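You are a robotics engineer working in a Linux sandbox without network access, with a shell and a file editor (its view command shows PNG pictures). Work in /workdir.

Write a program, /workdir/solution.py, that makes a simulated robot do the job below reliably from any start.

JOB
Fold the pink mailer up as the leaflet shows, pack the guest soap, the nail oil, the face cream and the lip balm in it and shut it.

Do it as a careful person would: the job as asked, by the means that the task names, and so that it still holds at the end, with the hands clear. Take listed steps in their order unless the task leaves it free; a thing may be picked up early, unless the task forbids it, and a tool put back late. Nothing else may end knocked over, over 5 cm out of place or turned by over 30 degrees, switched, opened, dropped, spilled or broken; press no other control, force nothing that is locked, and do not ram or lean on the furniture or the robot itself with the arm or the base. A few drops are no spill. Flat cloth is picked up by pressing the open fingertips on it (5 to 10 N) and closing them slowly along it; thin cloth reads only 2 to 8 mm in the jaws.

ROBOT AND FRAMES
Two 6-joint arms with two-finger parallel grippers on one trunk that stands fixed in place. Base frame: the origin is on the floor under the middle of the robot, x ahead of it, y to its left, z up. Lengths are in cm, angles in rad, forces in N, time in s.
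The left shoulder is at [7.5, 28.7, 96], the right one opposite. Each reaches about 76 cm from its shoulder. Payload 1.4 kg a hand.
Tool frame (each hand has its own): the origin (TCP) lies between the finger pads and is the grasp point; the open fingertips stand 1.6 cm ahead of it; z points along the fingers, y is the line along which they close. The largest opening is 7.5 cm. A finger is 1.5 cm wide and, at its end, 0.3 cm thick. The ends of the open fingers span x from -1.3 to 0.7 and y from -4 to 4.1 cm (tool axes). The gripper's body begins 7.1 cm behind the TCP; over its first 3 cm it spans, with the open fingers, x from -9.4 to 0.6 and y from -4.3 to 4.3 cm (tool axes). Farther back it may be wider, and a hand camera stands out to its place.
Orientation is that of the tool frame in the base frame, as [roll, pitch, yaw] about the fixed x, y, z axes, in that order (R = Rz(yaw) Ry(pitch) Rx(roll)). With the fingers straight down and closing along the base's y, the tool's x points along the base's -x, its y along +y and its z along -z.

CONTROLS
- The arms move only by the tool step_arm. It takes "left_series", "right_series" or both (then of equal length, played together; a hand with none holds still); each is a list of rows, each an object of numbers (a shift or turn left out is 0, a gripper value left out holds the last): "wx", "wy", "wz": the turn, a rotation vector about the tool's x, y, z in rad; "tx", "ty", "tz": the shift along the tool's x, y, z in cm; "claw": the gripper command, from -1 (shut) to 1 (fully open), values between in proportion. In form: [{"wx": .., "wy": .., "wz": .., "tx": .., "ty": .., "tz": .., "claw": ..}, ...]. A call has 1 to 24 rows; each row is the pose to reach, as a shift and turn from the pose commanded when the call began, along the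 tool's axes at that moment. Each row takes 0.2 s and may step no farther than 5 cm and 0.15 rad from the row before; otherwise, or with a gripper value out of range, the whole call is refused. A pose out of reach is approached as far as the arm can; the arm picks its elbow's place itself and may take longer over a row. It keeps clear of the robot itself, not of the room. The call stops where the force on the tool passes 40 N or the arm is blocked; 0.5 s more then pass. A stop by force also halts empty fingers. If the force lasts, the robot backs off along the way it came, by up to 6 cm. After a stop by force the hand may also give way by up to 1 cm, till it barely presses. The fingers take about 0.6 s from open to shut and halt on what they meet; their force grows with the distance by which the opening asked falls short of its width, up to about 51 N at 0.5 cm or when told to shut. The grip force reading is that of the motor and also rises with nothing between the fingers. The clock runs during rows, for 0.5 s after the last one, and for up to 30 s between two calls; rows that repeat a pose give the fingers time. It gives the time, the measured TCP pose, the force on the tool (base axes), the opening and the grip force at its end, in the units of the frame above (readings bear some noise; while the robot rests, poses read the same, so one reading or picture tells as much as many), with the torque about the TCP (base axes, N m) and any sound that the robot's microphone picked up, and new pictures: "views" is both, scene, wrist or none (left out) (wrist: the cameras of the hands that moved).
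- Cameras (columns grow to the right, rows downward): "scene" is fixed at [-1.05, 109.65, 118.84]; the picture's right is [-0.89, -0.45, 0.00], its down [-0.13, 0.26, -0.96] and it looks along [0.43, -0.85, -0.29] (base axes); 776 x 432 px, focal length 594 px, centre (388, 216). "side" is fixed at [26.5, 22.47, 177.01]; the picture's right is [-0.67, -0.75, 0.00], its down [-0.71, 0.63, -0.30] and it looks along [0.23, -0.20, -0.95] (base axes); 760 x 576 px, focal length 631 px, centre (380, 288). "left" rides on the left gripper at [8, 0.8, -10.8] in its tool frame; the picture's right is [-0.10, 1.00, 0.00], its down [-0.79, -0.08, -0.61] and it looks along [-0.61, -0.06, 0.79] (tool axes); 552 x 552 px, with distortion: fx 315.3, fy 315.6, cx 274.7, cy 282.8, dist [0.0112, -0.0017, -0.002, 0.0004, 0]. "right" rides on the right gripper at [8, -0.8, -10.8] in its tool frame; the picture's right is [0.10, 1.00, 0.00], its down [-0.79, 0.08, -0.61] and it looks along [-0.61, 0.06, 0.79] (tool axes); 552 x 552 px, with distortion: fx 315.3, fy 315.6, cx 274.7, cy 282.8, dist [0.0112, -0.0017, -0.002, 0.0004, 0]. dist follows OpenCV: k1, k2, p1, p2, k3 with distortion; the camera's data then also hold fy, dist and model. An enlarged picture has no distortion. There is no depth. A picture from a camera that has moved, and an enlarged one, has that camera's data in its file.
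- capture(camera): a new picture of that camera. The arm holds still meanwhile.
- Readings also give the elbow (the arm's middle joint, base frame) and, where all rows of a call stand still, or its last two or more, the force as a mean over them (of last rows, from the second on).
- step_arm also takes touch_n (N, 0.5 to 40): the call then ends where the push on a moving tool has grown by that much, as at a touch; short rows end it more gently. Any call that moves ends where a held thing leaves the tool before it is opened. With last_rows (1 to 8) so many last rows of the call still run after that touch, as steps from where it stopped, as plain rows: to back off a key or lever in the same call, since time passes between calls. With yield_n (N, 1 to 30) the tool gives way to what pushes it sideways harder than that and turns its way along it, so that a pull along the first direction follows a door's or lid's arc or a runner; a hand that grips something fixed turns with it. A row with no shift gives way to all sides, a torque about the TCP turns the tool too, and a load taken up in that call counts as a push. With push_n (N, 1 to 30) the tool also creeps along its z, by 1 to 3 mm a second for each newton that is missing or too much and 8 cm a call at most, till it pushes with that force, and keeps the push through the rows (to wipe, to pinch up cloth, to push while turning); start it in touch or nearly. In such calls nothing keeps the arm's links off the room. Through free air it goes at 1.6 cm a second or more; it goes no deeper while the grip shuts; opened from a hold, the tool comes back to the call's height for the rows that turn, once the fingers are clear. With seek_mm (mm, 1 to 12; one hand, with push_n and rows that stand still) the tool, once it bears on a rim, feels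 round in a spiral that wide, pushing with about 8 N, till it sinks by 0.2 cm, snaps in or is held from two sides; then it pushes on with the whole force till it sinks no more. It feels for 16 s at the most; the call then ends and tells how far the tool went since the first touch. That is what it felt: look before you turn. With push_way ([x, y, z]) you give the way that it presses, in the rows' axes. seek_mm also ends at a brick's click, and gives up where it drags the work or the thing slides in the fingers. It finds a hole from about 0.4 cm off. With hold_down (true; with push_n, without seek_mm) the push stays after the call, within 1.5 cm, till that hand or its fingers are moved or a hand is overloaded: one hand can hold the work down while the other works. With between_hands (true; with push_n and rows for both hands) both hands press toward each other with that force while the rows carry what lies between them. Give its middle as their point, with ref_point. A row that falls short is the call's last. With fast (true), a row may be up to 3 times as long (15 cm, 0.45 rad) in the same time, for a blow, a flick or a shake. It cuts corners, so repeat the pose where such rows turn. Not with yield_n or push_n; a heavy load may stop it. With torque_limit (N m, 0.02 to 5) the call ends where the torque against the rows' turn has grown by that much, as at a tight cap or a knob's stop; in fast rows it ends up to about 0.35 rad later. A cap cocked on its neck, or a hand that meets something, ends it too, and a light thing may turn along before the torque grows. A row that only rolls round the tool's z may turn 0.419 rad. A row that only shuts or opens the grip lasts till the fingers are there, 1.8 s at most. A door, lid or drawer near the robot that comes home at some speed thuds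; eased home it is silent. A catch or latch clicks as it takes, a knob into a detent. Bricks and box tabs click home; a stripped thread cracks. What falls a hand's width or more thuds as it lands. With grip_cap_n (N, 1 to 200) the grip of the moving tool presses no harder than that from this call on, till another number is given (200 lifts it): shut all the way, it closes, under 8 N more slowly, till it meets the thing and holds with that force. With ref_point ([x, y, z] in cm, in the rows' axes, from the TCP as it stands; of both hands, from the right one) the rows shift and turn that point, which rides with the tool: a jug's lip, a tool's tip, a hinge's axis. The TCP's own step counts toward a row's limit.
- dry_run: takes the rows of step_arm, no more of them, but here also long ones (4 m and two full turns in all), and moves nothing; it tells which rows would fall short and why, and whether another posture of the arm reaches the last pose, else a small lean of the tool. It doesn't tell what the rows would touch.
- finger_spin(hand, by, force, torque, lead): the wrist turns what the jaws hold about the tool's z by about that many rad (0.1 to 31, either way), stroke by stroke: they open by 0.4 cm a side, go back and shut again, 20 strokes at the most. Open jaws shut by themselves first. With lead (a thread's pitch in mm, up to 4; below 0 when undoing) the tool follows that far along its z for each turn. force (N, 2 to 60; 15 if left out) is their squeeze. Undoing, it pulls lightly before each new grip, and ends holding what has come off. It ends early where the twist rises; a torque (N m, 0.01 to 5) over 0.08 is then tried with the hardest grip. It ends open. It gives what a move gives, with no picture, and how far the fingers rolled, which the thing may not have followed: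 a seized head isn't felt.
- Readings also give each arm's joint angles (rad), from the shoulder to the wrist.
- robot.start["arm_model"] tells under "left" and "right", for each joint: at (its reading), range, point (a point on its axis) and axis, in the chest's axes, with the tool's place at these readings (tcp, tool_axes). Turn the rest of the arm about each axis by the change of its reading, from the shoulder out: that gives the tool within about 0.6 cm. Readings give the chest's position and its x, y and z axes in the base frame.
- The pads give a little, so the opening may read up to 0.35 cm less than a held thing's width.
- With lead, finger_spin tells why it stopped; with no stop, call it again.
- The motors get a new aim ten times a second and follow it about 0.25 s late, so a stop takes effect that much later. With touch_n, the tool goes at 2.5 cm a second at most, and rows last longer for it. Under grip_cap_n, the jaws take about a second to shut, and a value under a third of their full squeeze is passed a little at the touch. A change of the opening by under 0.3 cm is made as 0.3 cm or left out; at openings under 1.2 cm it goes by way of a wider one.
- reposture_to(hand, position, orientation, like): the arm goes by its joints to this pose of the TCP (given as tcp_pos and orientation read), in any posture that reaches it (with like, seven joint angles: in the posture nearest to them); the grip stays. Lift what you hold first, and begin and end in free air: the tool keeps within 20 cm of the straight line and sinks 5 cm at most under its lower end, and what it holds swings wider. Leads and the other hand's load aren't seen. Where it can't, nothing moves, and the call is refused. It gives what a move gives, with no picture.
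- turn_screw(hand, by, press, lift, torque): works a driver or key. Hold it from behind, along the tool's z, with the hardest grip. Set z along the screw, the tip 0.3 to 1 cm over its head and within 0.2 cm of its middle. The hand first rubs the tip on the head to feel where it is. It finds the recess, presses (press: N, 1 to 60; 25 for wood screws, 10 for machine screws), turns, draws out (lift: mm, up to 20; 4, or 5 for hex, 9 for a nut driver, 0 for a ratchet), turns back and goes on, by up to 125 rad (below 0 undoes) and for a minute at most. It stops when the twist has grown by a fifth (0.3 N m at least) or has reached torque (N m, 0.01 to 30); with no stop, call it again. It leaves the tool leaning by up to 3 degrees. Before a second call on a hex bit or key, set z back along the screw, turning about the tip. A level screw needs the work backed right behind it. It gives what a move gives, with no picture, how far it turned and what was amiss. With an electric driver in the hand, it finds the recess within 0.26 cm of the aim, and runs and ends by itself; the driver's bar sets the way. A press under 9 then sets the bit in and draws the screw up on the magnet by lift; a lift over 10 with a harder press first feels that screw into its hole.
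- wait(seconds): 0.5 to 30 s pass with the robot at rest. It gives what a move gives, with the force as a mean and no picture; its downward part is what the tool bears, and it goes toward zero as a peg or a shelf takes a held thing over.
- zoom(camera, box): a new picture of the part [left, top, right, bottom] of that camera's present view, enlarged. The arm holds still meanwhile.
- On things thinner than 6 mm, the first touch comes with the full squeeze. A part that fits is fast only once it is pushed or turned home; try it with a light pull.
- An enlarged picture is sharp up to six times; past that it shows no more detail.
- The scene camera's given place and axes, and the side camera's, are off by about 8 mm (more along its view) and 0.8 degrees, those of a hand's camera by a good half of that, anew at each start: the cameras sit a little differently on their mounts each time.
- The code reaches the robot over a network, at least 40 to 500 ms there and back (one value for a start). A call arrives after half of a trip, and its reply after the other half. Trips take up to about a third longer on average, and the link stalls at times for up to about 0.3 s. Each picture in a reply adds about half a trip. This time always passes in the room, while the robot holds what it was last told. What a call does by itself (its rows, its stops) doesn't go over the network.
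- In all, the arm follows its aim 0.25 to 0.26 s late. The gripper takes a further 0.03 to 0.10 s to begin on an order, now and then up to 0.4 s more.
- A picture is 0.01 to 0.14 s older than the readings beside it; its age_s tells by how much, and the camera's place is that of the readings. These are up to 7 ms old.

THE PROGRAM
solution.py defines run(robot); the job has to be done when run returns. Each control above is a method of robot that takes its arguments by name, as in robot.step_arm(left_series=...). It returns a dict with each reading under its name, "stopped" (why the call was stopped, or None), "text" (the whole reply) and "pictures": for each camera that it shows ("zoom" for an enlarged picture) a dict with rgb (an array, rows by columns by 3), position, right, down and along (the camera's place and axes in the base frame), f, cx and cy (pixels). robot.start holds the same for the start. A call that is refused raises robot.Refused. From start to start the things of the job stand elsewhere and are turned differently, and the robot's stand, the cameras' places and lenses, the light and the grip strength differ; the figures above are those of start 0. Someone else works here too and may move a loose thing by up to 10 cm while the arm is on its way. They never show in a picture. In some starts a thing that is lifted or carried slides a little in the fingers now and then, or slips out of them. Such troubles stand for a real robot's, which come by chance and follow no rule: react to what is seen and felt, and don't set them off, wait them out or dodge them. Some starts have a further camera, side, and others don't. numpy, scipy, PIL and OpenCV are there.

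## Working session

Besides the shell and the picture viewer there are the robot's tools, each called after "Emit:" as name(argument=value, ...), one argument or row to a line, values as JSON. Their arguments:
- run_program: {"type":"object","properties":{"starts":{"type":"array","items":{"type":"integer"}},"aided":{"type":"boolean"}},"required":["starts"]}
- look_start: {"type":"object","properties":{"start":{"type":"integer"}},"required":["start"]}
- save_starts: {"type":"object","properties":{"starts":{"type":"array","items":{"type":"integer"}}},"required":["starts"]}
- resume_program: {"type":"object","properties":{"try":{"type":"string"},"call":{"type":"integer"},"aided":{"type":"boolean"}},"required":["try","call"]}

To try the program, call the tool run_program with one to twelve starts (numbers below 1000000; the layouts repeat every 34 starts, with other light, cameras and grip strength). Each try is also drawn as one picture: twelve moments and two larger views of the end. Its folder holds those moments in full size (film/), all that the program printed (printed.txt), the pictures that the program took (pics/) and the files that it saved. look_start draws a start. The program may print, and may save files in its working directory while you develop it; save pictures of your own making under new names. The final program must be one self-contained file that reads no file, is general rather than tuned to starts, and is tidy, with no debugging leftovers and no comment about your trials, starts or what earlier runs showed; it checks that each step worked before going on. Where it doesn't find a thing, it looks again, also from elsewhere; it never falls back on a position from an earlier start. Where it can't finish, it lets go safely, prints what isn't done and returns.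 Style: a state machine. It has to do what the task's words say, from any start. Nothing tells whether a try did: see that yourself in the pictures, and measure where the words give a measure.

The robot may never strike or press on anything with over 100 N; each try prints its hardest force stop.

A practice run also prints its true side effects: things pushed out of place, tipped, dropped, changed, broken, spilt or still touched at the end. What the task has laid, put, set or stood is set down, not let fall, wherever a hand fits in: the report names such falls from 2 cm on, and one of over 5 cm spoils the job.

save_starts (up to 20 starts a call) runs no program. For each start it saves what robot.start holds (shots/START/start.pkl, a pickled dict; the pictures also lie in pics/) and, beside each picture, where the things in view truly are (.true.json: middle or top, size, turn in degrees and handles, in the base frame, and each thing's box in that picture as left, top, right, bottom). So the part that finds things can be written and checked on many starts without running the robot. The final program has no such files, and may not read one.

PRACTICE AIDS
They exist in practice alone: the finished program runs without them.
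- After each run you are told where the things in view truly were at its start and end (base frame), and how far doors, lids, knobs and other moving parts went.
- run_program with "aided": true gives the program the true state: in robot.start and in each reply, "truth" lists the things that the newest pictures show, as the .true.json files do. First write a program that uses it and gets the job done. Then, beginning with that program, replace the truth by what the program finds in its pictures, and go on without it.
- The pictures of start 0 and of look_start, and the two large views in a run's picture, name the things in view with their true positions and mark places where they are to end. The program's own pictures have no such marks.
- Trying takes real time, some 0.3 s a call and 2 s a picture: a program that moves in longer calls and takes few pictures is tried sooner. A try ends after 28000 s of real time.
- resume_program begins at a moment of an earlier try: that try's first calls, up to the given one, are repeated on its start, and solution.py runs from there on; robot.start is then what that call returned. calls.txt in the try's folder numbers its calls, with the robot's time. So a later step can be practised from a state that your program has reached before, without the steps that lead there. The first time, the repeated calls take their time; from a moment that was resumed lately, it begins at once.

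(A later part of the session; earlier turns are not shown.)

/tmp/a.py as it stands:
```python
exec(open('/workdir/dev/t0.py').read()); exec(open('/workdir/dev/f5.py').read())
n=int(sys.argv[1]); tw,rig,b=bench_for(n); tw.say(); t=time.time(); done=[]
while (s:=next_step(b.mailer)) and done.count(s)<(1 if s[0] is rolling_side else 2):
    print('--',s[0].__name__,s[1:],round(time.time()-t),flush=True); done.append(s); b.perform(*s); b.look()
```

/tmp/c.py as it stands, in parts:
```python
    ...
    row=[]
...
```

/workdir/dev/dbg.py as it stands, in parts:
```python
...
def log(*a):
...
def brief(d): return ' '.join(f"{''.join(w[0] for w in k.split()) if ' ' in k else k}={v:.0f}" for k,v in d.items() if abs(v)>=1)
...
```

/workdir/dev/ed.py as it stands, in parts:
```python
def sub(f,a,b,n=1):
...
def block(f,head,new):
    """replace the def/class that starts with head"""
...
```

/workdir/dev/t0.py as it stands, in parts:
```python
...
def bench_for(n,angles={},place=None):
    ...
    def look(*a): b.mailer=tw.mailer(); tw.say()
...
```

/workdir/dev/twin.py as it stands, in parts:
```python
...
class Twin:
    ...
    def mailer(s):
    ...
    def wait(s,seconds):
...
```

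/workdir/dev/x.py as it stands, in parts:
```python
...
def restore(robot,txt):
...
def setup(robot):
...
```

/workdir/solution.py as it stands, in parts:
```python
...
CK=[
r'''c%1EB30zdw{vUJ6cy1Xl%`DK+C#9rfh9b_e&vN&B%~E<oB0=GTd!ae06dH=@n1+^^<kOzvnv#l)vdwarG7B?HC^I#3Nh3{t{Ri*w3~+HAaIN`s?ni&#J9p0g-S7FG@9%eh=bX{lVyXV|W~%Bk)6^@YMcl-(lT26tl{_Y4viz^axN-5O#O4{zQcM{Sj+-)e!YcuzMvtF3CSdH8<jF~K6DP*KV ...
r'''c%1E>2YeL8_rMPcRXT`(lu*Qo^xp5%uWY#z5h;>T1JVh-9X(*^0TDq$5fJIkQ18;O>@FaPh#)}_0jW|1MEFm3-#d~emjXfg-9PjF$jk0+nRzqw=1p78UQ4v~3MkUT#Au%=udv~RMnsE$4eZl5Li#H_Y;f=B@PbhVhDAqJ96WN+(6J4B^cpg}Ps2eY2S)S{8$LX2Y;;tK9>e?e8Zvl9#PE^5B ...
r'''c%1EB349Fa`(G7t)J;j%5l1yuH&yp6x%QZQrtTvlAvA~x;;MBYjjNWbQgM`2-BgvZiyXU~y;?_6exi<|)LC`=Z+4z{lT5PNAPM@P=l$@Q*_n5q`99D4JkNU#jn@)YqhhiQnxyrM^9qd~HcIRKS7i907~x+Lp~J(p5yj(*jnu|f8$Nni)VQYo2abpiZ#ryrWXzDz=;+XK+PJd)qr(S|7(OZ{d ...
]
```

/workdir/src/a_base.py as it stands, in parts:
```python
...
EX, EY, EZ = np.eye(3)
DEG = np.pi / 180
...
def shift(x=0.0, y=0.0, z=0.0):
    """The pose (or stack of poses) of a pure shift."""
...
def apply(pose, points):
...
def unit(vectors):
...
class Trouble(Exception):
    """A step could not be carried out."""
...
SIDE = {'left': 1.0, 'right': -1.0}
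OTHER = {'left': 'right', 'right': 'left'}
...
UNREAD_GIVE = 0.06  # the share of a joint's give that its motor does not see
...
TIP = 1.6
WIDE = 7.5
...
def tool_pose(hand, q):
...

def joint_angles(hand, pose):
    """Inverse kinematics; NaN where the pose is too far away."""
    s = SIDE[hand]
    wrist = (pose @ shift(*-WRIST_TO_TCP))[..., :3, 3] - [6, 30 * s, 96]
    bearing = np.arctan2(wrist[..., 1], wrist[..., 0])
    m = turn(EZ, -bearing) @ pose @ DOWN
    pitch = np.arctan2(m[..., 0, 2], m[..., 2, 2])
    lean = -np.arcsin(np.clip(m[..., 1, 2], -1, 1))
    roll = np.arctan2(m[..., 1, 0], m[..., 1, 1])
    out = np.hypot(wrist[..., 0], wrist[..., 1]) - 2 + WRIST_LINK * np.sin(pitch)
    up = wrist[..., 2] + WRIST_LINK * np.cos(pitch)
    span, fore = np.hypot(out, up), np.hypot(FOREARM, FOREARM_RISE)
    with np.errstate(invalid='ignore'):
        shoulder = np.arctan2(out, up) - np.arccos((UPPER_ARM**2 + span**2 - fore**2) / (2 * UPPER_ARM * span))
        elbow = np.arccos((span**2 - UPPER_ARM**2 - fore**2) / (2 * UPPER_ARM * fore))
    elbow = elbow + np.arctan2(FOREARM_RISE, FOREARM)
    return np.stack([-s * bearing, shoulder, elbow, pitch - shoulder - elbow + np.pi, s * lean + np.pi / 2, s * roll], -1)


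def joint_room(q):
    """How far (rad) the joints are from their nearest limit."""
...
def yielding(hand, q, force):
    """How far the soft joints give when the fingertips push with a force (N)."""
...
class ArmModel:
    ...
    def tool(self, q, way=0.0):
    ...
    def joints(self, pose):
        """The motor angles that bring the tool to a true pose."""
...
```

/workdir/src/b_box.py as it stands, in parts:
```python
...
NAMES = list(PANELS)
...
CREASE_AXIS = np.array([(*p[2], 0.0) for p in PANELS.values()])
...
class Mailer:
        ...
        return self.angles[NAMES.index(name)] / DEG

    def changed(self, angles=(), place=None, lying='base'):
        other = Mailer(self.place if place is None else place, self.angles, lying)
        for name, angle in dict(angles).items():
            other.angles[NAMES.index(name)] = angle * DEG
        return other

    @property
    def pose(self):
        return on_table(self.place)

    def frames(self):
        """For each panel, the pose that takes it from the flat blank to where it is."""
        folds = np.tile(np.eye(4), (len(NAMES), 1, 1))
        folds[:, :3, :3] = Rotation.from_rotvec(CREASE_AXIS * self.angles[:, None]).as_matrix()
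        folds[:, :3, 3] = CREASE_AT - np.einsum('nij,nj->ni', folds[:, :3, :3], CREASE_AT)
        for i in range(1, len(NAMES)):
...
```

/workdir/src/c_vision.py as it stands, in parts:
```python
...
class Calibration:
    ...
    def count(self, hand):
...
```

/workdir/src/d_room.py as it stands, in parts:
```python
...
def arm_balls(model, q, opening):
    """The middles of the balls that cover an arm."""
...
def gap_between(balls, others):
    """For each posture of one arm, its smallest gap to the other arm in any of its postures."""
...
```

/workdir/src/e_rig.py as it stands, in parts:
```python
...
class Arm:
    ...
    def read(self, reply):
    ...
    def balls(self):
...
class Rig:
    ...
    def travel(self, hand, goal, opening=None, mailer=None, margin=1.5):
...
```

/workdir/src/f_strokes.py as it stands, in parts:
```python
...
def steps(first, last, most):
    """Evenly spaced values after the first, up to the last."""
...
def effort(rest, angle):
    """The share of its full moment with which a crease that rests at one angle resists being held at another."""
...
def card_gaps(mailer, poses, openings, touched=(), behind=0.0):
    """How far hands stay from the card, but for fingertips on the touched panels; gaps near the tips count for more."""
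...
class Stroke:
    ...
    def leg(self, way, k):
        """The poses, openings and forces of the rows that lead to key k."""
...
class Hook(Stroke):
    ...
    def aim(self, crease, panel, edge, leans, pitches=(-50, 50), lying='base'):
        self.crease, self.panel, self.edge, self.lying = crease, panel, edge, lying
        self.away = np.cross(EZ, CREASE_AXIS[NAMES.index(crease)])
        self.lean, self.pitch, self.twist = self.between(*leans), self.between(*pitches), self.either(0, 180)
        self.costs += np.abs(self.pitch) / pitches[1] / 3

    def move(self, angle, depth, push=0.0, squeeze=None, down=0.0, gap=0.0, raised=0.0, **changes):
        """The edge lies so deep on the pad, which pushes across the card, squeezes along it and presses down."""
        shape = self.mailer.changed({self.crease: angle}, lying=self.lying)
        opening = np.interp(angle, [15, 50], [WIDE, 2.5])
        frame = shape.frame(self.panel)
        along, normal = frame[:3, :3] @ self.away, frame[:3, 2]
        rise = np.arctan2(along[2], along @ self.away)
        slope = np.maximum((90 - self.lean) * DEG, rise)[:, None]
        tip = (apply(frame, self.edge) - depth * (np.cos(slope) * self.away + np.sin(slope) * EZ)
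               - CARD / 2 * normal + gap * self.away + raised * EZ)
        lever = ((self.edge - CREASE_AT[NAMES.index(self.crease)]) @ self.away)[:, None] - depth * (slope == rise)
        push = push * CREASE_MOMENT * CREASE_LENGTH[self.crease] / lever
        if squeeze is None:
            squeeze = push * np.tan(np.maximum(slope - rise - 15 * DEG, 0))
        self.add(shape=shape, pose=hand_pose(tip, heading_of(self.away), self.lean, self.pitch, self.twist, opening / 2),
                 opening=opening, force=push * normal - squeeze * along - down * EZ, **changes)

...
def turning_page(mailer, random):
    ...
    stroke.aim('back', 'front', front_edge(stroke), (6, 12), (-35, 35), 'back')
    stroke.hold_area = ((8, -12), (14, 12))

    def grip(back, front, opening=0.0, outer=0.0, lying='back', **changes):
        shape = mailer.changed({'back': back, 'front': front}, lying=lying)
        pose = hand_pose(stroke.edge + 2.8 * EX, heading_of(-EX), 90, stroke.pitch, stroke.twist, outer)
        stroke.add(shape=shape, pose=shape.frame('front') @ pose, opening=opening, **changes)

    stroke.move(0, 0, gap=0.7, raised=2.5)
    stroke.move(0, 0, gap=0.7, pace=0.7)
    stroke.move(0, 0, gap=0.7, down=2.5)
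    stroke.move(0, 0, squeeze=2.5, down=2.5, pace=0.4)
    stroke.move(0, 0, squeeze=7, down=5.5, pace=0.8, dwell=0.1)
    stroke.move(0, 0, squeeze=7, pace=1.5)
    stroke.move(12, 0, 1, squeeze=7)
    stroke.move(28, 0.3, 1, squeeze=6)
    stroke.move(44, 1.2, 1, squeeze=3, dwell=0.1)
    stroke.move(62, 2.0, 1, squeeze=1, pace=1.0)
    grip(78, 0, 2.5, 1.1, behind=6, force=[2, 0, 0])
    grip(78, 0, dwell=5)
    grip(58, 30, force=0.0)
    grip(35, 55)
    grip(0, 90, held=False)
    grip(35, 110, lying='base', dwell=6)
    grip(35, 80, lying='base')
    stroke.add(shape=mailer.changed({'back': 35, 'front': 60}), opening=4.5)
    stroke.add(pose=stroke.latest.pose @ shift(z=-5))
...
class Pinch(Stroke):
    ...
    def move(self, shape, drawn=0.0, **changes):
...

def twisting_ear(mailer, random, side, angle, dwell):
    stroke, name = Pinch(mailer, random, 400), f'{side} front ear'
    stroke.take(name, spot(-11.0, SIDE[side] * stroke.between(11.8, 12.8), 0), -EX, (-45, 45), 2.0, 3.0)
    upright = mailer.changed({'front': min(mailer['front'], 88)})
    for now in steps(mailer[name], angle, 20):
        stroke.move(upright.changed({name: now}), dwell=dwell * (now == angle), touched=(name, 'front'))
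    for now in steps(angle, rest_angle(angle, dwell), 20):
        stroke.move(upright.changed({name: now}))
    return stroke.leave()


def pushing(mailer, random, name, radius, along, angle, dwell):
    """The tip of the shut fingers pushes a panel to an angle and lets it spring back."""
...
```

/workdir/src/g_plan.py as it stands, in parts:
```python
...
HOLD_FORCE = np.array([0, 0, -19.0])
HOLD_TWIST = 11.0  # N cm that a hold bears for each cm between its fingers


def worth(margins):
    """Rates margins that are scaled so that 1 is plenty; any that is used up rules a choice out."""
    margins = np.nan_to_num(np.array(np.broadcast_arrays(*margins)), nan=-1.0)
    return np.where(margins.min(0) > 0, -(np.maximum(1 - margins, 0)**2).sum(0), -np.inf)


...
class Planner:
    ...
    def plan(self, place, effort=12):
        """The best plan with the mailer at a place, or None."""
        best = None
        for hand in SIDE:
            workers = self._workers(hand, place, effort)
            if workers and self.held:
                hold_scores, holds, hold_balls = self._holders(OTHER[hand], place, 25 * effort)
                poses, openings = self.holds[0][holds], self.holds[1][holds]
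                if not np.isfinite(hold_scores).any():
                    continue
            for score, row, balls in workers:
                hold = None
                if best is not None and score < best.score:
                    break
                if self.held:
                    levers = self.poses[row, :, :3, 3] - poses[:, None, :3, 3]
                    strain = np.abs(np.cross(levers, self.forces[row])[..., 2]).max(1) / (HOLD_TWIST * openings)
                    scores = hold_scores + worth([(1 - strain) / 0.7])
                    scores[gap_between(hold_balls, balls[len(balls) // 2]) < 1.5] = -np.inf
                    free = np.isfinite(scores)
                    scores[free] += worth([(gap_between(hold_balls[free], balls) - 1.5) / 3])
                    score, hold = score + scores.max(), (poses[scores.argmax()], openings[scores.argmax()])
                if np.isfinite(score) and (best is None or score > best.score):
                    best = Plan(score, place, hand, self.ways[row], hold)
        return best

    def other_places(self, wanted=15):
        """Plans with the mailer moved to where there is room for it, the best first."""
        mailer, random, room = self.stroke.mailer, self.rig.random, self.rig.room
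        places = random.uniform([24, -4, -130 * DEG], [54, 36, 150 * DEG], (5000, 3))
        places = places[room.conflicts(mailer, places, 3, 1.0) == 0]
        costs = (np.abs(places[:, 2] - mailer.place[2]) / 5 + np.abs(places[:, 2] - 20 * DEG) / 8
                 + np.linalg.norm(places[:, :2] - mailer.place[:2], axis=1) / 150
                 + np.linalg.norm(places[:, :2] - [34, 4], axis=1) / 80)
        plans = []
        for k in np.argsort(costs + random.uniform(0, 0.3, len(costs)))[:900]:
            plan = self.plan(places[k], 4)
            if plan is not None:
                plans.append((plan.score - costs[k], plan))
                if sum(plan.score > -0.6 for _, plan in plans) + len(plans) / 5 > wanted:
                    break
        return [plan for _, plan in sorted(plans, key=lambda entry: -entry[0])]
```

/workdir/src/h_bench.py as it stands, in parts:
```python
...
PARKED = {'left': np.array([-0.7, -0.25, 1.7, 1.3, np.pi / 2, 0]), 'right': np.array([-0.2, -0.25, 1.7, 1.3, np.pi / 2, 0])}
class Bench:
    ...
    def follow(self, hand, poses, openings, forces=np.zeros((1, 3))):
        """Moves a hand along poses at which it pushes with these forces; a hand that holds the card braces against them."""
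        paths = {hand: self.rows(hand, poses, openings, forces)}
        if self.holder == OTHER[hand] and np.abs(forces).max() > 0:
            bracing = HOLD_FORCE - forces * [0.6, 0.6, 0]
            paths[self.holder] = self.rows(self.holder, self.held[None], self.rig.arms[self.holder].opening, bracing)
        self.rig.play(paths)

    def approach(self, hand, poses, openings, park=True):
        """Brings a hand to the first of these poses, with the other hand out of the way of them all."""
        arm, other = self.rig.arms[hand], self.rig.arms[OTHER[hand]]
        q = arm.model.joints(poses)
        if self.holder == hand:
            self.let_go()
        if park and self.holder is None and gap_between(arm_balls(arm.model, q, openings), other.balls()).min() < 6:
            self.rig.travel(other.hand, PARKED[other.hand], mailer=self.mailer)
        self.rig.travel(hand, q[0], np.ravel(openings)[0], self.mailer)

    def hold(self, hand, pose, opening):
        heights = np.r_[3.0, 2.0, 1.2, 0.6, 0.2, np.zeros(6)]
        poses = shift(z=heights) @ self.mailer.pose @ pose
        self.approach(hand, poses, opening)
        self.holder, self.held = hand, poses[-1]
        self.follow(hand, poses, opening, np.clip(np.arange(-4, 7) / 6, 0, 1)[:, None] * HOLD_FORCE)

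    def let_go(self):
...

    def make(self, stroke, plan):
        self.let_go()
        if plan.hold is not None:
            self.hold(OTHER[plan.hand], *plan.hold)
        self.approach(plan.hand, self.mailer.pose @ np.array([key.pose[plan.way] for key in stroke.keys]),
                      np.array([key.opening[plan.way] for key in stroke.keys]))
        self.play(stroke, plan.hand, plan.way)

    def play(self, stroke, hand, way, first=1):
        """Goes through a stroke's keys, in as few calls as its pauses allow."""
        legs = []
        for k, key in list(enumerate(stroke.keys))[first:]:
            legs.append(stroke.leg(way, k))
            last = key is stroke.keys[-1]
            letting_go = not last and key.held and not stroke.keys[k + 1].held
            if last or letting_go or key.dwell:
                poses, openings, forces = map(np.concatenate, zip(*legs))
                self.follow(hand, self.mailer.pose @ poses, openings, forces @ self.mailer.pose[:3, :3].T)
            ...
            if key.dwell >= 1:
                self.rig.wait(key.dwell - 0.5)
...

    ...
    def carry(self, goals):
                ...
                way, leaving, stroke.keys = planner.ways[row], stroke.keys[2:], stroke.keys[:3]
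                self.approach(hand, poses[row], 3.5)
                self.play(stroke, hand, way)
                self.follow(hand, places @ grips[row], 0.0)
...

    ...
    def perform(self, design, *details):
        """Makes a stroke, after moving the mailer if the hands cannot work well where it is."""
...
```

```bash
cd /workdir && python - <<'E'
exec(open('dev/ed.py').read())
sub('f',"self.away = np.cross(EZ, CREASE_AXIS[NAMES.index(crease)])","self.away = np.cross(EZ, CREASE_AXIS[NAMES.index(panel)])")
E
timeout 300 python /tmp/c.py | head -16
(timeout 350 python /tmp/a.py 4 > /tmp/a4.txt 2>&1 &) ; timeout 350 python /tmp/a.py 18 > /tmp/a15.txt 2>&1; sleep 5; cut -c1-190 /tmp/a4.txt | tail -50; echo; cut -c1-190 /tmp/a15.txt | tail -50
```

```text
934 3718
              -60       -45       -30       -15         0        15        30        45        60        75
36    8 0.0 /0.3  0.0 /0.1  0.0 /0.0  0.0 /0.0  0.0 /0.0  0.0 /0.1  0.0 /0.1  0.0x/   - 0.0x/   - 0.0 /0.0 
40    8 0.0 /0.1  0.0 /0.1  0.0 /0.0  0.0 /0.0  0.0 /0.1  0.0 /0.2  0.0x/   - 0.0x/   - 0.0x/   - 0.0 /0.2 
44    8 0.0 /0.2  0.0 /0.1  0.0 /0.1  0.0 /0.1  0.0 /0.2  0.0 /1.0  0.0x/   - 0.0x/   - 0.0x/   - 0.0 /0.9 
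40   16 0.0 /1.3  0.0 /0.2  0.0 /0.2  0.0 /0.2  0.0 /0.3  0.0 /   - 0.0x/   - 0.0x/   - 0.0x/   - 0.0x/   -
44   16 0.0 /1.6  0.0 /0.3  0.0 /0.3  0.0 /0.3  0.0 /0.6  0.0x/   - 0.0x/   - 0.0x/   - 0.0x/   - 0.0x/   -
44   24 0.0 /   - 0.0 /   - 0.0 /   - 0.0 /   - 0.0x/   - 0.0x/   - 0.0x/   - 0.0x/   - 0.0x/   - 0.0x/   -
ways 934 / 1200 holds 3712 0.4s
          -120  -100   -80   -60   -40   -20     0    20    40    60    80   100   120   140
 34   8  l0.12 l0.10 l0.10 l0.09 l0.10 l0.42 l0.93 r0.55 r0.30     - r0.37 r0.33 r0.85     -
 40   8  l0.09 l0.10 l0.10 l0.10 l0.11 l0.26 l0.55 r0.39     -     - r0.64 r0.22 r0.27 r1.26
 46   8  l0.10 l0.10 l0.13 l0.13 l0.27 l0.28 r0.57     -     -     - r0.81 r0.29 r0.24 r0.26
 40  18  l0.11 l0.09 l0.10 l0.08 l0.10 l0.15 r0.85     -     -     -     -     - r0.54 l1.19
 46  25  l0.08 l0.08 l0.08 l0.08 l0.09 l0.25     -     -     -     -     -     - l1.22 l0.43
7.2s
   6.2  (42.20 14.60 -5.0) tilt 0 
-- turning_page () 0
   plan right -0.59 [-8.5,-3.5,0.9] up[-1,-5,8] cam[1,-8,-5] hold [13.9,-1.4,0.4] up[-1,3,9] cam[1,-9,3] 6.1
  52.5  (42.13 14.60 -4.9) tilt 0 back=13
-- turning_page () 5
   plan left -0.27 [-8.4,3.0,0.5] up[-1,0,10] cam[0,-10,0] hold [13.3,-0.4,0.6] up[-2,-7,7] cam[-2,-7,-7] 5.7
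  96.0  (42.87 14.43 -5.8) tilt 0 front=57 back=40
-- raising_front (150, 10) 10
 113.0  (40.00 10.10 -56.4) tilt 0 front=57 back=40
 126.3  (42.81 10.39 45.9) tilt 0 front=57 back=40
   plan right -0.47 [-8.4,7.1,4.4] up[-5,0,9] cam[0,10,0] hold [2.4,11.8,0.6] up[4,6,7] cam[4,6,-7] 5.3
 157.4  (42.89 10.45 46.2) tilt 0 front=84 back=40
-- raising_back (148, 10) 63
 174.7  (40.64 15.62 6.2) tilt 0 front=84 back=40
   plan left -0.85 [18.5,10.5,7.0] up[-3,0,10] cam[0,-10,0] hold [0.0,-16.3,0.5] up[0,-5,9] cam[-1,9,5] 6.7
 214.4  (39.82 15.22 9.3) tilt 0 front=84 back=80
-- twisting_ear ('left', 152, 10) 105
   plan left -0.03 [-6.0,12.6,3.5] up[-1,-1,10] cam[0,-10,-1] hold [-0.6,-11.3,0.5] up[1,-5,9] cam[1,-9,-5] 4.0
 252.5  (38.81 14.65 0.6) tilt 0 front=84 back=78 lfe=81
-- pushing ('left back ear', 4.2, (7.3, 9.3), 155, 10) 114
   plan left -0.47 [8.3,13.2,3.2] up[-3,7,7] cam[-5,-7,5] hold [-2.1,-2.8,0.3] up[-2,0,10] cam[-10,0,-2] 6.2
 288.2  (39.12 14.54 2.4) tilt 0 front=84 back=80 lfe=81 lbe=86
-- twisting_ear ('right', 152, 10) 123

   6.4  (33.60 25.70 9.0) tilt 0 
-- turning_page () 0
   plan left -0.85 [-8.4,-5.4,0.5] up[-1,1,10] cam[0,10,-1] hold [13.7,-7.5,0.7] up[-2,-7,6] cam[-2,-6,-8] 4.1
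  55.9  (33.64 25.81 8.5) tilt 0 back=6
-- turning_page () 6
   plan left -0.74 [-8.4,-5.1,0.6] up[-2,0,10] cam[0,10,0] hold [12.4,-10.5,0.7] up[-1,-8,6] cam[-1,-6,-8] 6.5
  99.8  (34.40 26.15 9.2) tilt 0 front=59 back=41
-- raising_front (150, 10) 11
 109.9  (42.14 17.12 52.3) tilt 0 front=59 back=41
   plan right -0.67 [-8.3,6.2,4.4] up[-4,0,9] cam[0,10,0] hold [2.7,9.2,0.6] up[4,5,8] cam[5,6,-6] 4.2
 137.5  (42.17 17.15 52.3) tilt 0 front=84 back=41
-- raising_back (148, 10) 39
 155.4  (35.64 32.82 19.8) tilt 0 front=84 back=41
   plan left -0.91 [18.3,-10.8,7.0] up[-2,0,10] cam[0,10,0] hold [1.7,-19.9,0.6] up[-1,-7,7] cam[-1,-7,-7] 3.7
 190.9  (35.58 32.78 20.0) tilt 0 front=84 back=81
-- twisting_ear ('left', 152, 10) 71
   plan left -0.05 [-6.0,12.3,3.4] up[-1,-1,10] cam[0,-10,-1] hold [2.3,-11.9,0.6] up[-7,0,7] cam[-7,0,-7] 6.7
 231.0  (36.07 33.08 19.0) tilt 0 front=84 back=81 lfe=86
-- pushing ('left back ear', 4.2, (7.3, 9.3), 155, 10) 77
   plan left -0.53 [7.9,13.2,3.4] up[-3,3,9] cam[-2,-9,3] hold [2.7,-12.5,0.6] up[-7,-1,7] cam[-7,-1,-7] 6.6
 261.6  (36.20 33.11 18.4) tilt 0 front=84 back=81 lfe=86 lbe=83
-- twisting_ear ('right', 152, 10) 83
   plan left -0.16 [-6.0,-11.9,3.7] up[-1,4,9] cam[0,9,-4] hold [0.6,-19.9,0.6] up[0,-7,7] cam[0,-7,-7] 2.8
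 300.9  (34.37 32.54 24.0) tilt 0 front=84 back=81 lfe=86 lbe=83 rfe=81
-- pushing ('right back ear', 4.2, (7.3, 9.3), 155, 10) 92
 319.4  (36.74 23.05 -6.2) tilt 0 front=84 back=81 lfe=86 lbe=83 rfe=81
   plan right -0.58 [8.2,-13.2,3.2] up[2,-8,5] cam[7,-3,-6] hold [-0.2,7.6,0.5] up[-5,0,9] cam[-9,0,-5] 5.7
 353.0  (36.74 23.07 -6.2) tilt 0 front=84 back=81 lfe=86 lbe=83 rfe=81 rbe=87
-- tilting ('left', 60) 113
   plan left -0.00 [-6.0,-2.8,3.0] up[-1,0,10] cam[0,-10,0]
 374.9  (36.78 25.94 -2.9) tilt 5 front=84 back=81 lfe=86 lbe=83 lo=24 rfe=81 rbe=87 ro=24
-- rolling_side ('left',) 115
   plan left -0.52 [-0.7,22.5,3.2] up[-3,3,9] cam[-10,-1,-3] hold [-0.9,-4.5,0.5] up[0,-5,9] cam[-1,-9,-5] 3.1
 403.4  (37.97 44.60 1.1) tilt 0 front=84 back=81 lfe=86 lbe=83 lo=24 rfe=81 rbe=87 ro=23
```

```bash
cd /workdir && python - <<'E'
exec(open('dev/ed.py').read())
sub('f',"            squeeze = push * np.tan(np.maximum(slope - rise - 15 * DEG, 0))",
"            squeeze = push * np.tan(np.maximum(slope - rise + np.interp(angle, [60, 90, 125, 150], [-15, 30, 30, 15]) * DEG, 0))")
sub('g',"""                    strain = np.abs(np.cross(levers, self.forces[row])[..., 2]).max(1) / (HOLD_TWIST * openings)
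                    scores = hold_scores + worth([(1 - strain) / 0.7])""",
"""                    strain = np.abs(np.cross(levers, sliding(self.forces[row]))[..., 2]).max(1) / (HOLD_TWIST * openings)
                    scores = hold_scores + 0.6 * worth([1 - strain])""")
sub('g','''def worth(margins):''','''def sliding(forces):
    """What is left of pushes on the card after the friction that they cause themselves."""
    level = forces * [1, 1, 0]
    return unit(level) * np.maximum(np.linalg.norm(level, axis=-1) + 0.4 * np.minimum(forces[..., 2], 0), 0)[..., None]


def worth(margins):''')
sub('g',"HOLD_TWIST = 11.0","HOLD_TWIST = 13.0")
sub('g',"wanted=15","wanted=8"); sub('g',"[:900]","[:500]")
sub('h',"HOLD_FORCE - forces * [0.6, 0.6, 0]","HOLD_FORCE - 0.7 * sliding(forces)")
block('h','def approach','''
    def park(self, hand):
        if self.holder == hand:
            self.let_go()
        if np.abs(self.rig.arms[hand].aim - PARKED[hand]).max() > 0.01:
            self.rig.travel(hand, PARKED[hand], mailer=self.mailer)

    def approach(self, hand, poses, openings, park=True):
        """Brings a hand to the first of these poses, with the other hand out of the way of them all."""
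        arm, other = self.rig.arms[hand], self.rig.arms[OTHER[hand]]
        q = arm.model.joints(poses)
        if park and self.holder is None and gap_between(arm_balls(arm.model, q, openings), other.balls()).min() < 6:
            self.park(other.hand)
        self.rig.travel(hand, q[0], np.ravel(openings)[0], self.mailer)
''')
sub('h',"""            self.hold(OTHER[plan.hand], *plan.hold)
""","""            self.hold(OTHER[plan.hand], *plan.hold)
        else:
            self.park(OTHER[plan.hand])
""")
sub('h',"""                self.approach(hand, poses[row], 3.5)
""","""                self.park(OTHER[hand])
                self.approach(hand, poses[row], 3.5)
""")
block('h','def play','''
    def play(self, stroke, hand, way):
        """Goes through a stroke's keys, in as few calls as its pauses allow."""
        legs = []
        for k, key in list(enumerate(stroke.keys))[1:]:
            legs.append(stroke.leg(way, k))
            last = key is stroke.keys[-1]
            letting_go = not last and key.held and not stroke.keys[k + 1].held
            if last or letting_go or key.dwell:
                poses, openings, forces = map(np.concatenate, zip(*legs))
                poses, forces = self.mailer.pose @ poses, forces @ self.mailer.pose[:3, :3].T
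                self.follow(hand, poses, openings, forces)
                self.mailer, legs = key.shape.changed(place=self.mailer.place, lying=key.shape.lying), []
                if key.dwell:
                    self.dwell(hand, poses[-1], openings[-1], forces[-1], key.dwell)
            if letting_go:
                self.park(OTHER[hand])

    def dwell(self, hand, pose, opening, force, seconds):
        """Checks that a hand has met the card where it should, makes up for what it lags, and waits."""
        arm = self.rig.arms[hand]
        lag = tip_of(pose) - tip_of(arm.loaded_pose(force))
        if np.linalg.norm(lag) > 2.5 or lag @ unit(force) < -1.6:
            raise Trouble(f'the {hand} hand has lost the card')
        if seconds > 3 and lag @ unit(force) > 0.2:
            self.follow(hand, (shift(*min(lag @ unit(force), 1.2) * unit(force)) @ pose)[None], opening, force[None])
        if seconds >= 1:
            self.rig.wait(seconds - 0.5)
''')
sub('a','''def joint_angles(''','''def tip_of(pose):
    return pose[..., :3, 3] + TIP * pose[..., :3, 2]


def joint_angles(''')
sub('e','''    @property
    def aimed_pose''','''    def loaded_pose(self, force):
        return self.model.tool(self.q - UNREAD_GIVE * yielding(self.hand, self.q, force), self.way)

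    @property
    def aimed_pose''')
block('f','def twisting_ear','''
def folding_ear(mailer, random, name, angle, dwell):
    return pushing(mailer, random, name, 4.2, (7.0, 8.6) if 'back' in name else (-8.6, -7.0), angle, dwell)
''')
E
cat > dev/f5.py <<'E'
def next_step(m):
    if m['front']<20: return turning_page,
    if m['front']<76: return raising_front,150,10
    if m['back']<72: return raising_back,148,10
    for s in SIDE:
        for e in (' front ear',' back ear'):
            if m[s+e]<72: return folding_ear,s+e,155,10
    for s in SIDE:
        if m[s+' outer']<15: return tilting,s,60
    for s in SIDE:
        if m[s+' outer']<82: return rolling_side,s
def main(robot):
    b=restore(robot,CK) if 'CK' in globals() else setup(robot); done=[]
    while (s:=next_step(b.mailer)) and done.count(s)<2:
        log('--',s[0].__name__,s[1:]); done.append(s); b.perform(*s); b.look(n=1)
    print(len(done),brief({n:b.mailer[n] for n in NAMES}))
E
cat > /tmp/c.py <<'E'
exec(open('/workdir/dev/t0.py').read())
tw,rig,b=bench_for(4); tk=tw.tick; k=[0]
def tick():
    tk(); k[0]+=1
    if k[0]%10==0 and b.holder and tw.mailer()['back']>1:
        h=OTHER[b.holder]; q=tw.d.qpos[tw.qa[h]:][:8]; B=tw.d.body('p1'); T=tool_pose(h,q[:6]); t=(apply(T,np.array([[0,s*q[6]*100,TIP] for s in (1,-1)]))-B.xpos*100)@B.xmat.reshape(3,3); t=t[t[:,2].argmin()]
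        print(round(tw.mailer()['back']),round(tw.mailer()['front']),(t[[0,2]]+[5.75,0]).round(2),end=' | ')
tw.tick=tick
b.perform(turning_page); b.look()
E
timeout 300 python /tmp/c.py 2>&1 | cut -c1-1200 | grep -v '^  '
```

```text
2 1 [-0.03  0.28] | 6 2 [-0.07  0.28] | 9 4 [-0.09  0.28] | 12 5 [-0.12  0.29] | 16 6 [-0.15  0.3 ] | 21 6 [-0.17  0.31] | 25 6 [-0.19  0.31] | 29 6 [-0.21  0.32] | 33 6 [-0.22  0.33] | 12 -1 [2.08 7.96] | 20 0 [3.92 7.49] | Traceback (most recent call last):
Trouble: the right hand has lost the card
```

```bash
cd /workdir && python - <<'E'
exec(open('dev/ed.py').read())
s=open('src/f_strokes.py').read(); i=s.index("    stroke.move(0, 0, gap=0.7, raised=2.5)"); j=s.index("    grip(78, 0, 2.5")
open('src/f_strokes.py','w').write(s[:i]+'''    start = max(mailer['back'], 9)
    if mailer['back'] < 7:
        stroke.move(0, 0, gap=0.7, raised=2.5)
        stroke.move(0, 0, gap=0.7, pace=0.7)
        stroke.move(0, 0, gap=0.7, down=2.5)
        stroke.move(0, 0, squeeze=2.5, down=2.5, pace=0.4)
        stroke.move(0, 0, squeeze=7, down=5.5, pace=0.8, dwell=0.1)
        stroke.move(0, 0, squeeze=7, pace=1.5)
        stroke.move(12, 0, 1, squeeze=7)
        stroke.move(32, 0, 1, squeeze=6.5)
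        stroke.move(12, 0, squeeze=1)
        stroke.move(12, 0, gap=1.2)
    else:
        stroke.move(start, 2, gap=1.5, raised=4.5)
    stroke.move(start, 2, gap=1.2, pace=0.8)
    stroke.move(start, 2, squeeze=1.5)
    for now in steps(start, 62, 15):
        stroke.move(now, 2, effort(start, now), dwell=0.1 * (now == 62))
'''+s[j:])
sub('h',"        heights = np.r_[3.0, 2.0, 1.2, 0.6, 0.2, np.zeros(6)]\n",
"""        above = next(height for height in range(3, 30) if card_gaps(self.mailer, shift(z=height + np.arange(9)) @ pose, opening).min() > 1)
        heights = np.r_[np.arange(above, 1, -1), 1.2, 0.6, 0.2, np.zeros(6)]
""")
sub('h',"np.clip(np.arange(-4, 7) / 6, 0, 1)[:, None] * HOLD_FORCE","np.outer(np.clip(np.arange(7 - len(poses), 7) / 6, 0, 1), HOLD_FORCE)")
sub('h','''    def make(self, stroke, plan):''','''    def back_off(self, hand):
        """Takes a hand out of the mailer, along its fingers, from wherever a move has ended."""
        arm = self.rig.arms[hand]
        opening = min(arm.jaws + 2, WIDE) if arm.jaws < 1.5 else arm.jaws
        rows = self.rows(hand, arm.pose @ shift(z=-np.r_[0, 0, 0, 0:8]), opening, 0 * EZ)
        rows = rows[np.logical_and.accumulate(joint_room(rows[:, :6]) > 0)]
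        if len(rows):
            with contextlib.suppress(Trouble):
                self.rig.play({hand: rows})

    def make(self, stroke, plan):''')
sub('h',"""        self.play(stroke, plan.hand, plan.way)
""","""        try:
            self.play(stroke, plan.hand, plan.way)
        except Trouble:
            self.back_off(plan.hand)
            self.let_go()
            raise
""")
sub('/workdir/dev/f5.py',"done.append(s); b.perform(*s); b.look(n=1)","""done.append(s)
        try: b.perform(*s)
        except Trouble as t: log('TROUBLE',t)
        b.look(n=1)""")
E
timeout 300 python /tmp/c.py 2>&1 | cut -c1-1200 | tail -1 | rev | cut -c1-500 | rev
(timeout 350 python /tmp/a.py 4 > /tmp/a4.txt 2>&1 &) ; timeout 350 python /tmp/a.py 18 > /tmp/a15.txt 2>&1; sleep 15; cut -c1-190 /tmp/a4.txt | tail -50; echo; cut -c1-190 /tmp/a15.txt | tail -50
```

```text
   6.2  (42.20 14.60 -5.0) tilt 0 
-- turning_page () 0
   plan right -0.60 [-8.4,-5.4,0.7] up[-1,-6,8] cam[1,-8,-6] hold [12.5,-1.0,0.6] up[0,6,8] cam[0,8,-6] 6.3
  60.9  (43.28 14.91 -2.7) tilt 0 front=56 back=41
-- raising_front (150, 10) 9
   plan left -0.53 [-8.7,7.2,3.9] up[-2,0,10] cam[0,-10,0] hold [4.0,-11.1,0.5] up[-5,0,9] cam[-9,0,-5] 7.0
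  88.2  (43.37 14.93 -3.2) tilt 0 front=84 back=41
-- raising_back (148, 10) 13
 109.0  (37.11 10.27 -3.2) tilt 0 front=84 back=41
   plan left -0.46 [18.1,10.5,7.3] up[-1,0,10] cam[0,-10,0] hold [-1.2,-17.9,0.2] up[1,0,10] cam[-9,5,1] 5.9
 149.2  (36.91 10.29 -2.6) tilt 0 front=84 back=80
-- folding_ear ('left front ear', 155, 10) 24
   plan left -0.41 [-7.8,13.2,2.6] up[-2,7,7] cam[-6,-6,5] hold [2.6,-7.5,0.6] up[-7,0,7] cam[-7,0,-7] 5.7
 179.4  (36.90 10.27 -2.5) tilt 0 front=84 back=80 lfe=87
-- folding_ear ('left back ear', 155, 10) 30
   plan left -0.99 [7.9,13.2,2.6] up[2,4,9] cam[4,-9,3] hold [-0.4,-13.3,0.5] up[-5,0,8] cam[-8,0,-5] 5.6
 209.8  (36.99 10.23 -3.0) tilt 0 front=84 back=80 lfe=87 lbe=87
-- folding_ear ('right front ear', 155, 10) 41
   plan right -0.62 [-7.9,-13.2,2.6] up[0,-7,7] cam[-7,5,5] hold [1.5,1.0,0.6] up[-6,2,8] cam[-8,2,-6] 3.7
 247.1  (36.98 10.24 -3.1) tilt 0 front=84 back=80 lfe=87 lbe=87 rfe=87
-- folding_ear ('right back ear', 155, 10) 49
 263.4  (36.73 19.45 -12.5) tilt 0 front=84 back=80 lfe=87 lbe=87 rfe=87
   plan right -0.64 [8.0,-13.2,2.3] up[-3,-9,4] cam[-9,1,-4] hold [-3.6,10.5,0.3] up[-1,0,10] cam[-10,-1,-1] 6.7
 295.5  (36.90 19.53 -11.5) tilt 0 front=84 back=80 lfe=87 lbe=87 rfe=87 rbe=84
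-- tilting ('left', 60) 63
   plan left -0.00 [-6.0,-1.0,3.0] up[-1,0,10] cam[0,-10,0]
 320.1  (36.84 19.94 -10.8) tilt 0 front=84 back=80 lfe=87 lbe=87 lo=35 rfe=87 rbe=84
-- tilting ('right', 60) 65
   plan left -0.07 [-6.0,-3.0,3.1] up[-1,1,10] cam[0,10,-1]
 342.0  (36.76 19.67 -10.7) tilt 0 front=84 back=80 lfe=87 lbe=87 lo=35 rfe=87 rbe=84 ro=35
-- rolling_side ('left',) 67
   plan left -0.58 [-0.9,20.9,5.1] up[-3,6,8] cam[-10,-2,-2] hold [1.8,-2.9,0.6] up[-5,-4,7] cam[-6,-5,-7] 2.3
 374.8  (36.76 19.68 -10.9) tilt 0 front=84 back=80 lfe=87 lbe=87 lo=50 lt=52 li=52 rfe=87 rbe=84 ro=35

   6.4  (33.60 25.70 9.0) tilt 0 
-- turning_page () 0
   plan left -0.53 [-8.4,-5.4,0.5] up[-1,1,10] cam[0,10,-1] hold [11.8,-9.8,0.6] up[-1,-7,7] cam[-1,-7,-7] 4.2
  63.5  (34.24 26.01 9.9) tilt 0 front=59 back=41
-- raising_front (150, 10) 9
   plan right -0.38 [-8.4,-6.7,4.8] up[-4,-4,8] cam[2,-9,-4] hold [2.6,5.3,0.3] up[-2,0,10] cam[-10,1,-2] 6.8
  92.2  (34.27 26.02 10.1) tilt 0 front=85 back=41
-- raising_back (148, 10) 14
   plan left -0.48 [17.9,10.6,7.4] up[-1,0,10] cam[0,-10,0] hold [-1.5,-15.5,0.4] up[1,-3,9] cam[-2,9,3] 5.5
 132.5  (33.90 26.02 11.3) tilt 0 front=85 back=80
-- folding_ear ('left front ear', 155, 10) 22
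 154.7  (49.77 17.13 8.0) tilt 0 front=85 back=80
   plan left -0.29 [-7.9,13.2,2.7] up[-3,7,6] cam[-8,0,-5] hold [-1.0,-10.7,0.5] up[-5,1,9] cam[-9,1,-5] 6.8
 191.2  (49.75 17.08 8.2) tilt 0 front=85 back=80 lfe=85
-- folding_ear ('left back ear', 155, 10) 38
 208.3  (49.17 13.43 30.0) tilt 0 front=85 back=80 lfe=85
   plan left -1.05 [7.9,13.2,2.6] up[-1,8,6] cam[-4,5,-8] hold [0.4,-3.1,0.5] up[-6,0,8] cam[-8,0,-6] 5.8
 244.7  (49.18 13.41 29.9) tilt 0 front=85 back=80 lfe=85 lbe=87
-- folding_ear ('right front ear', 155, 10) 53
 261.6  (49.73 16.94 13.7) tilt 0 front=85 back=80 lfe=85 lbe=87
   plan right -0.28 [-7.8,-13.2,2.7] up[-5,-5,7] cam[-9,3,-4] hold [1.7,2.7,0.5] up[-6,0,8] cam[-8,-1,-6] 5.7
 293.4  (49.72 16.95 13.6) tilt 0 front=85 back=80 lfe=85 lbe=87 rfe=88
-- folding_ear ('right back ear', 155, 10) 66
 313.1  (28.53 25.82 2.0) tilt 0 front=85 back=80 lfe=85 lbe=87 rfe=88
 321.0  (28.76 25.73 19.0) tilt 0 front=85 back=80 lfe=85 lbe=87 rfe=88
   plan right -0.98 [8.0,-13.2,1.9] up[-3,-9,4] cam[-9,1,-4] hold [1.6,13.0,0.4] up[1,3,9] cam[-4,-9,4] 6.7
 357.0  (28.89 25.77 19.5) tilt 0 front=85 back=80 lfe=85 lbe=87 rfe=88 rbe=85
-- tilting ('left', 60) 86
 379.0  (38.99 23.71 20.4) tilt 0 front=85 back=80 lfe=85 lbe=87 rfe=88 rbe=85
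   plan left -0.00 [-5.9,-4.6,3.0] up[-1,0,10] cam[0,10,0]
 396.4  (38.84 24.04 20.7) tilt 0 front=85 back=80 lfe=85 lbe=87 lo=34 rfe=88 rbe=85
-- tilting ('right', 60) 89
   plan left -0.23 [-6.0,-2.4,3.4] up[-1,6,8] cam[0,8,-6]
 413.2  (39.21 23.04 21.6) tilt 0 front=85 back=80 lfe=85 lbe=87 lo=34 rfe=88 rbe=85 ro=27
-- rolling_side ('left',) 90
   plan left -0.75 [-0.5,21.6,4.9] up[-3,3,9] cam[-10,-1,-3] hold [0.5,-4.6,0.5] up[-4,-3,9] cam[-7,-6,-5] 2.5
 444.6  (39.22 23.02 21.4) tilt 0 front=85 back=80 lfe=85 lbe=87 lo=50 lt=54 li=49 rfe=88 rbe=85 ro=27bash: rev: command not found
bash: rev: command not found
```

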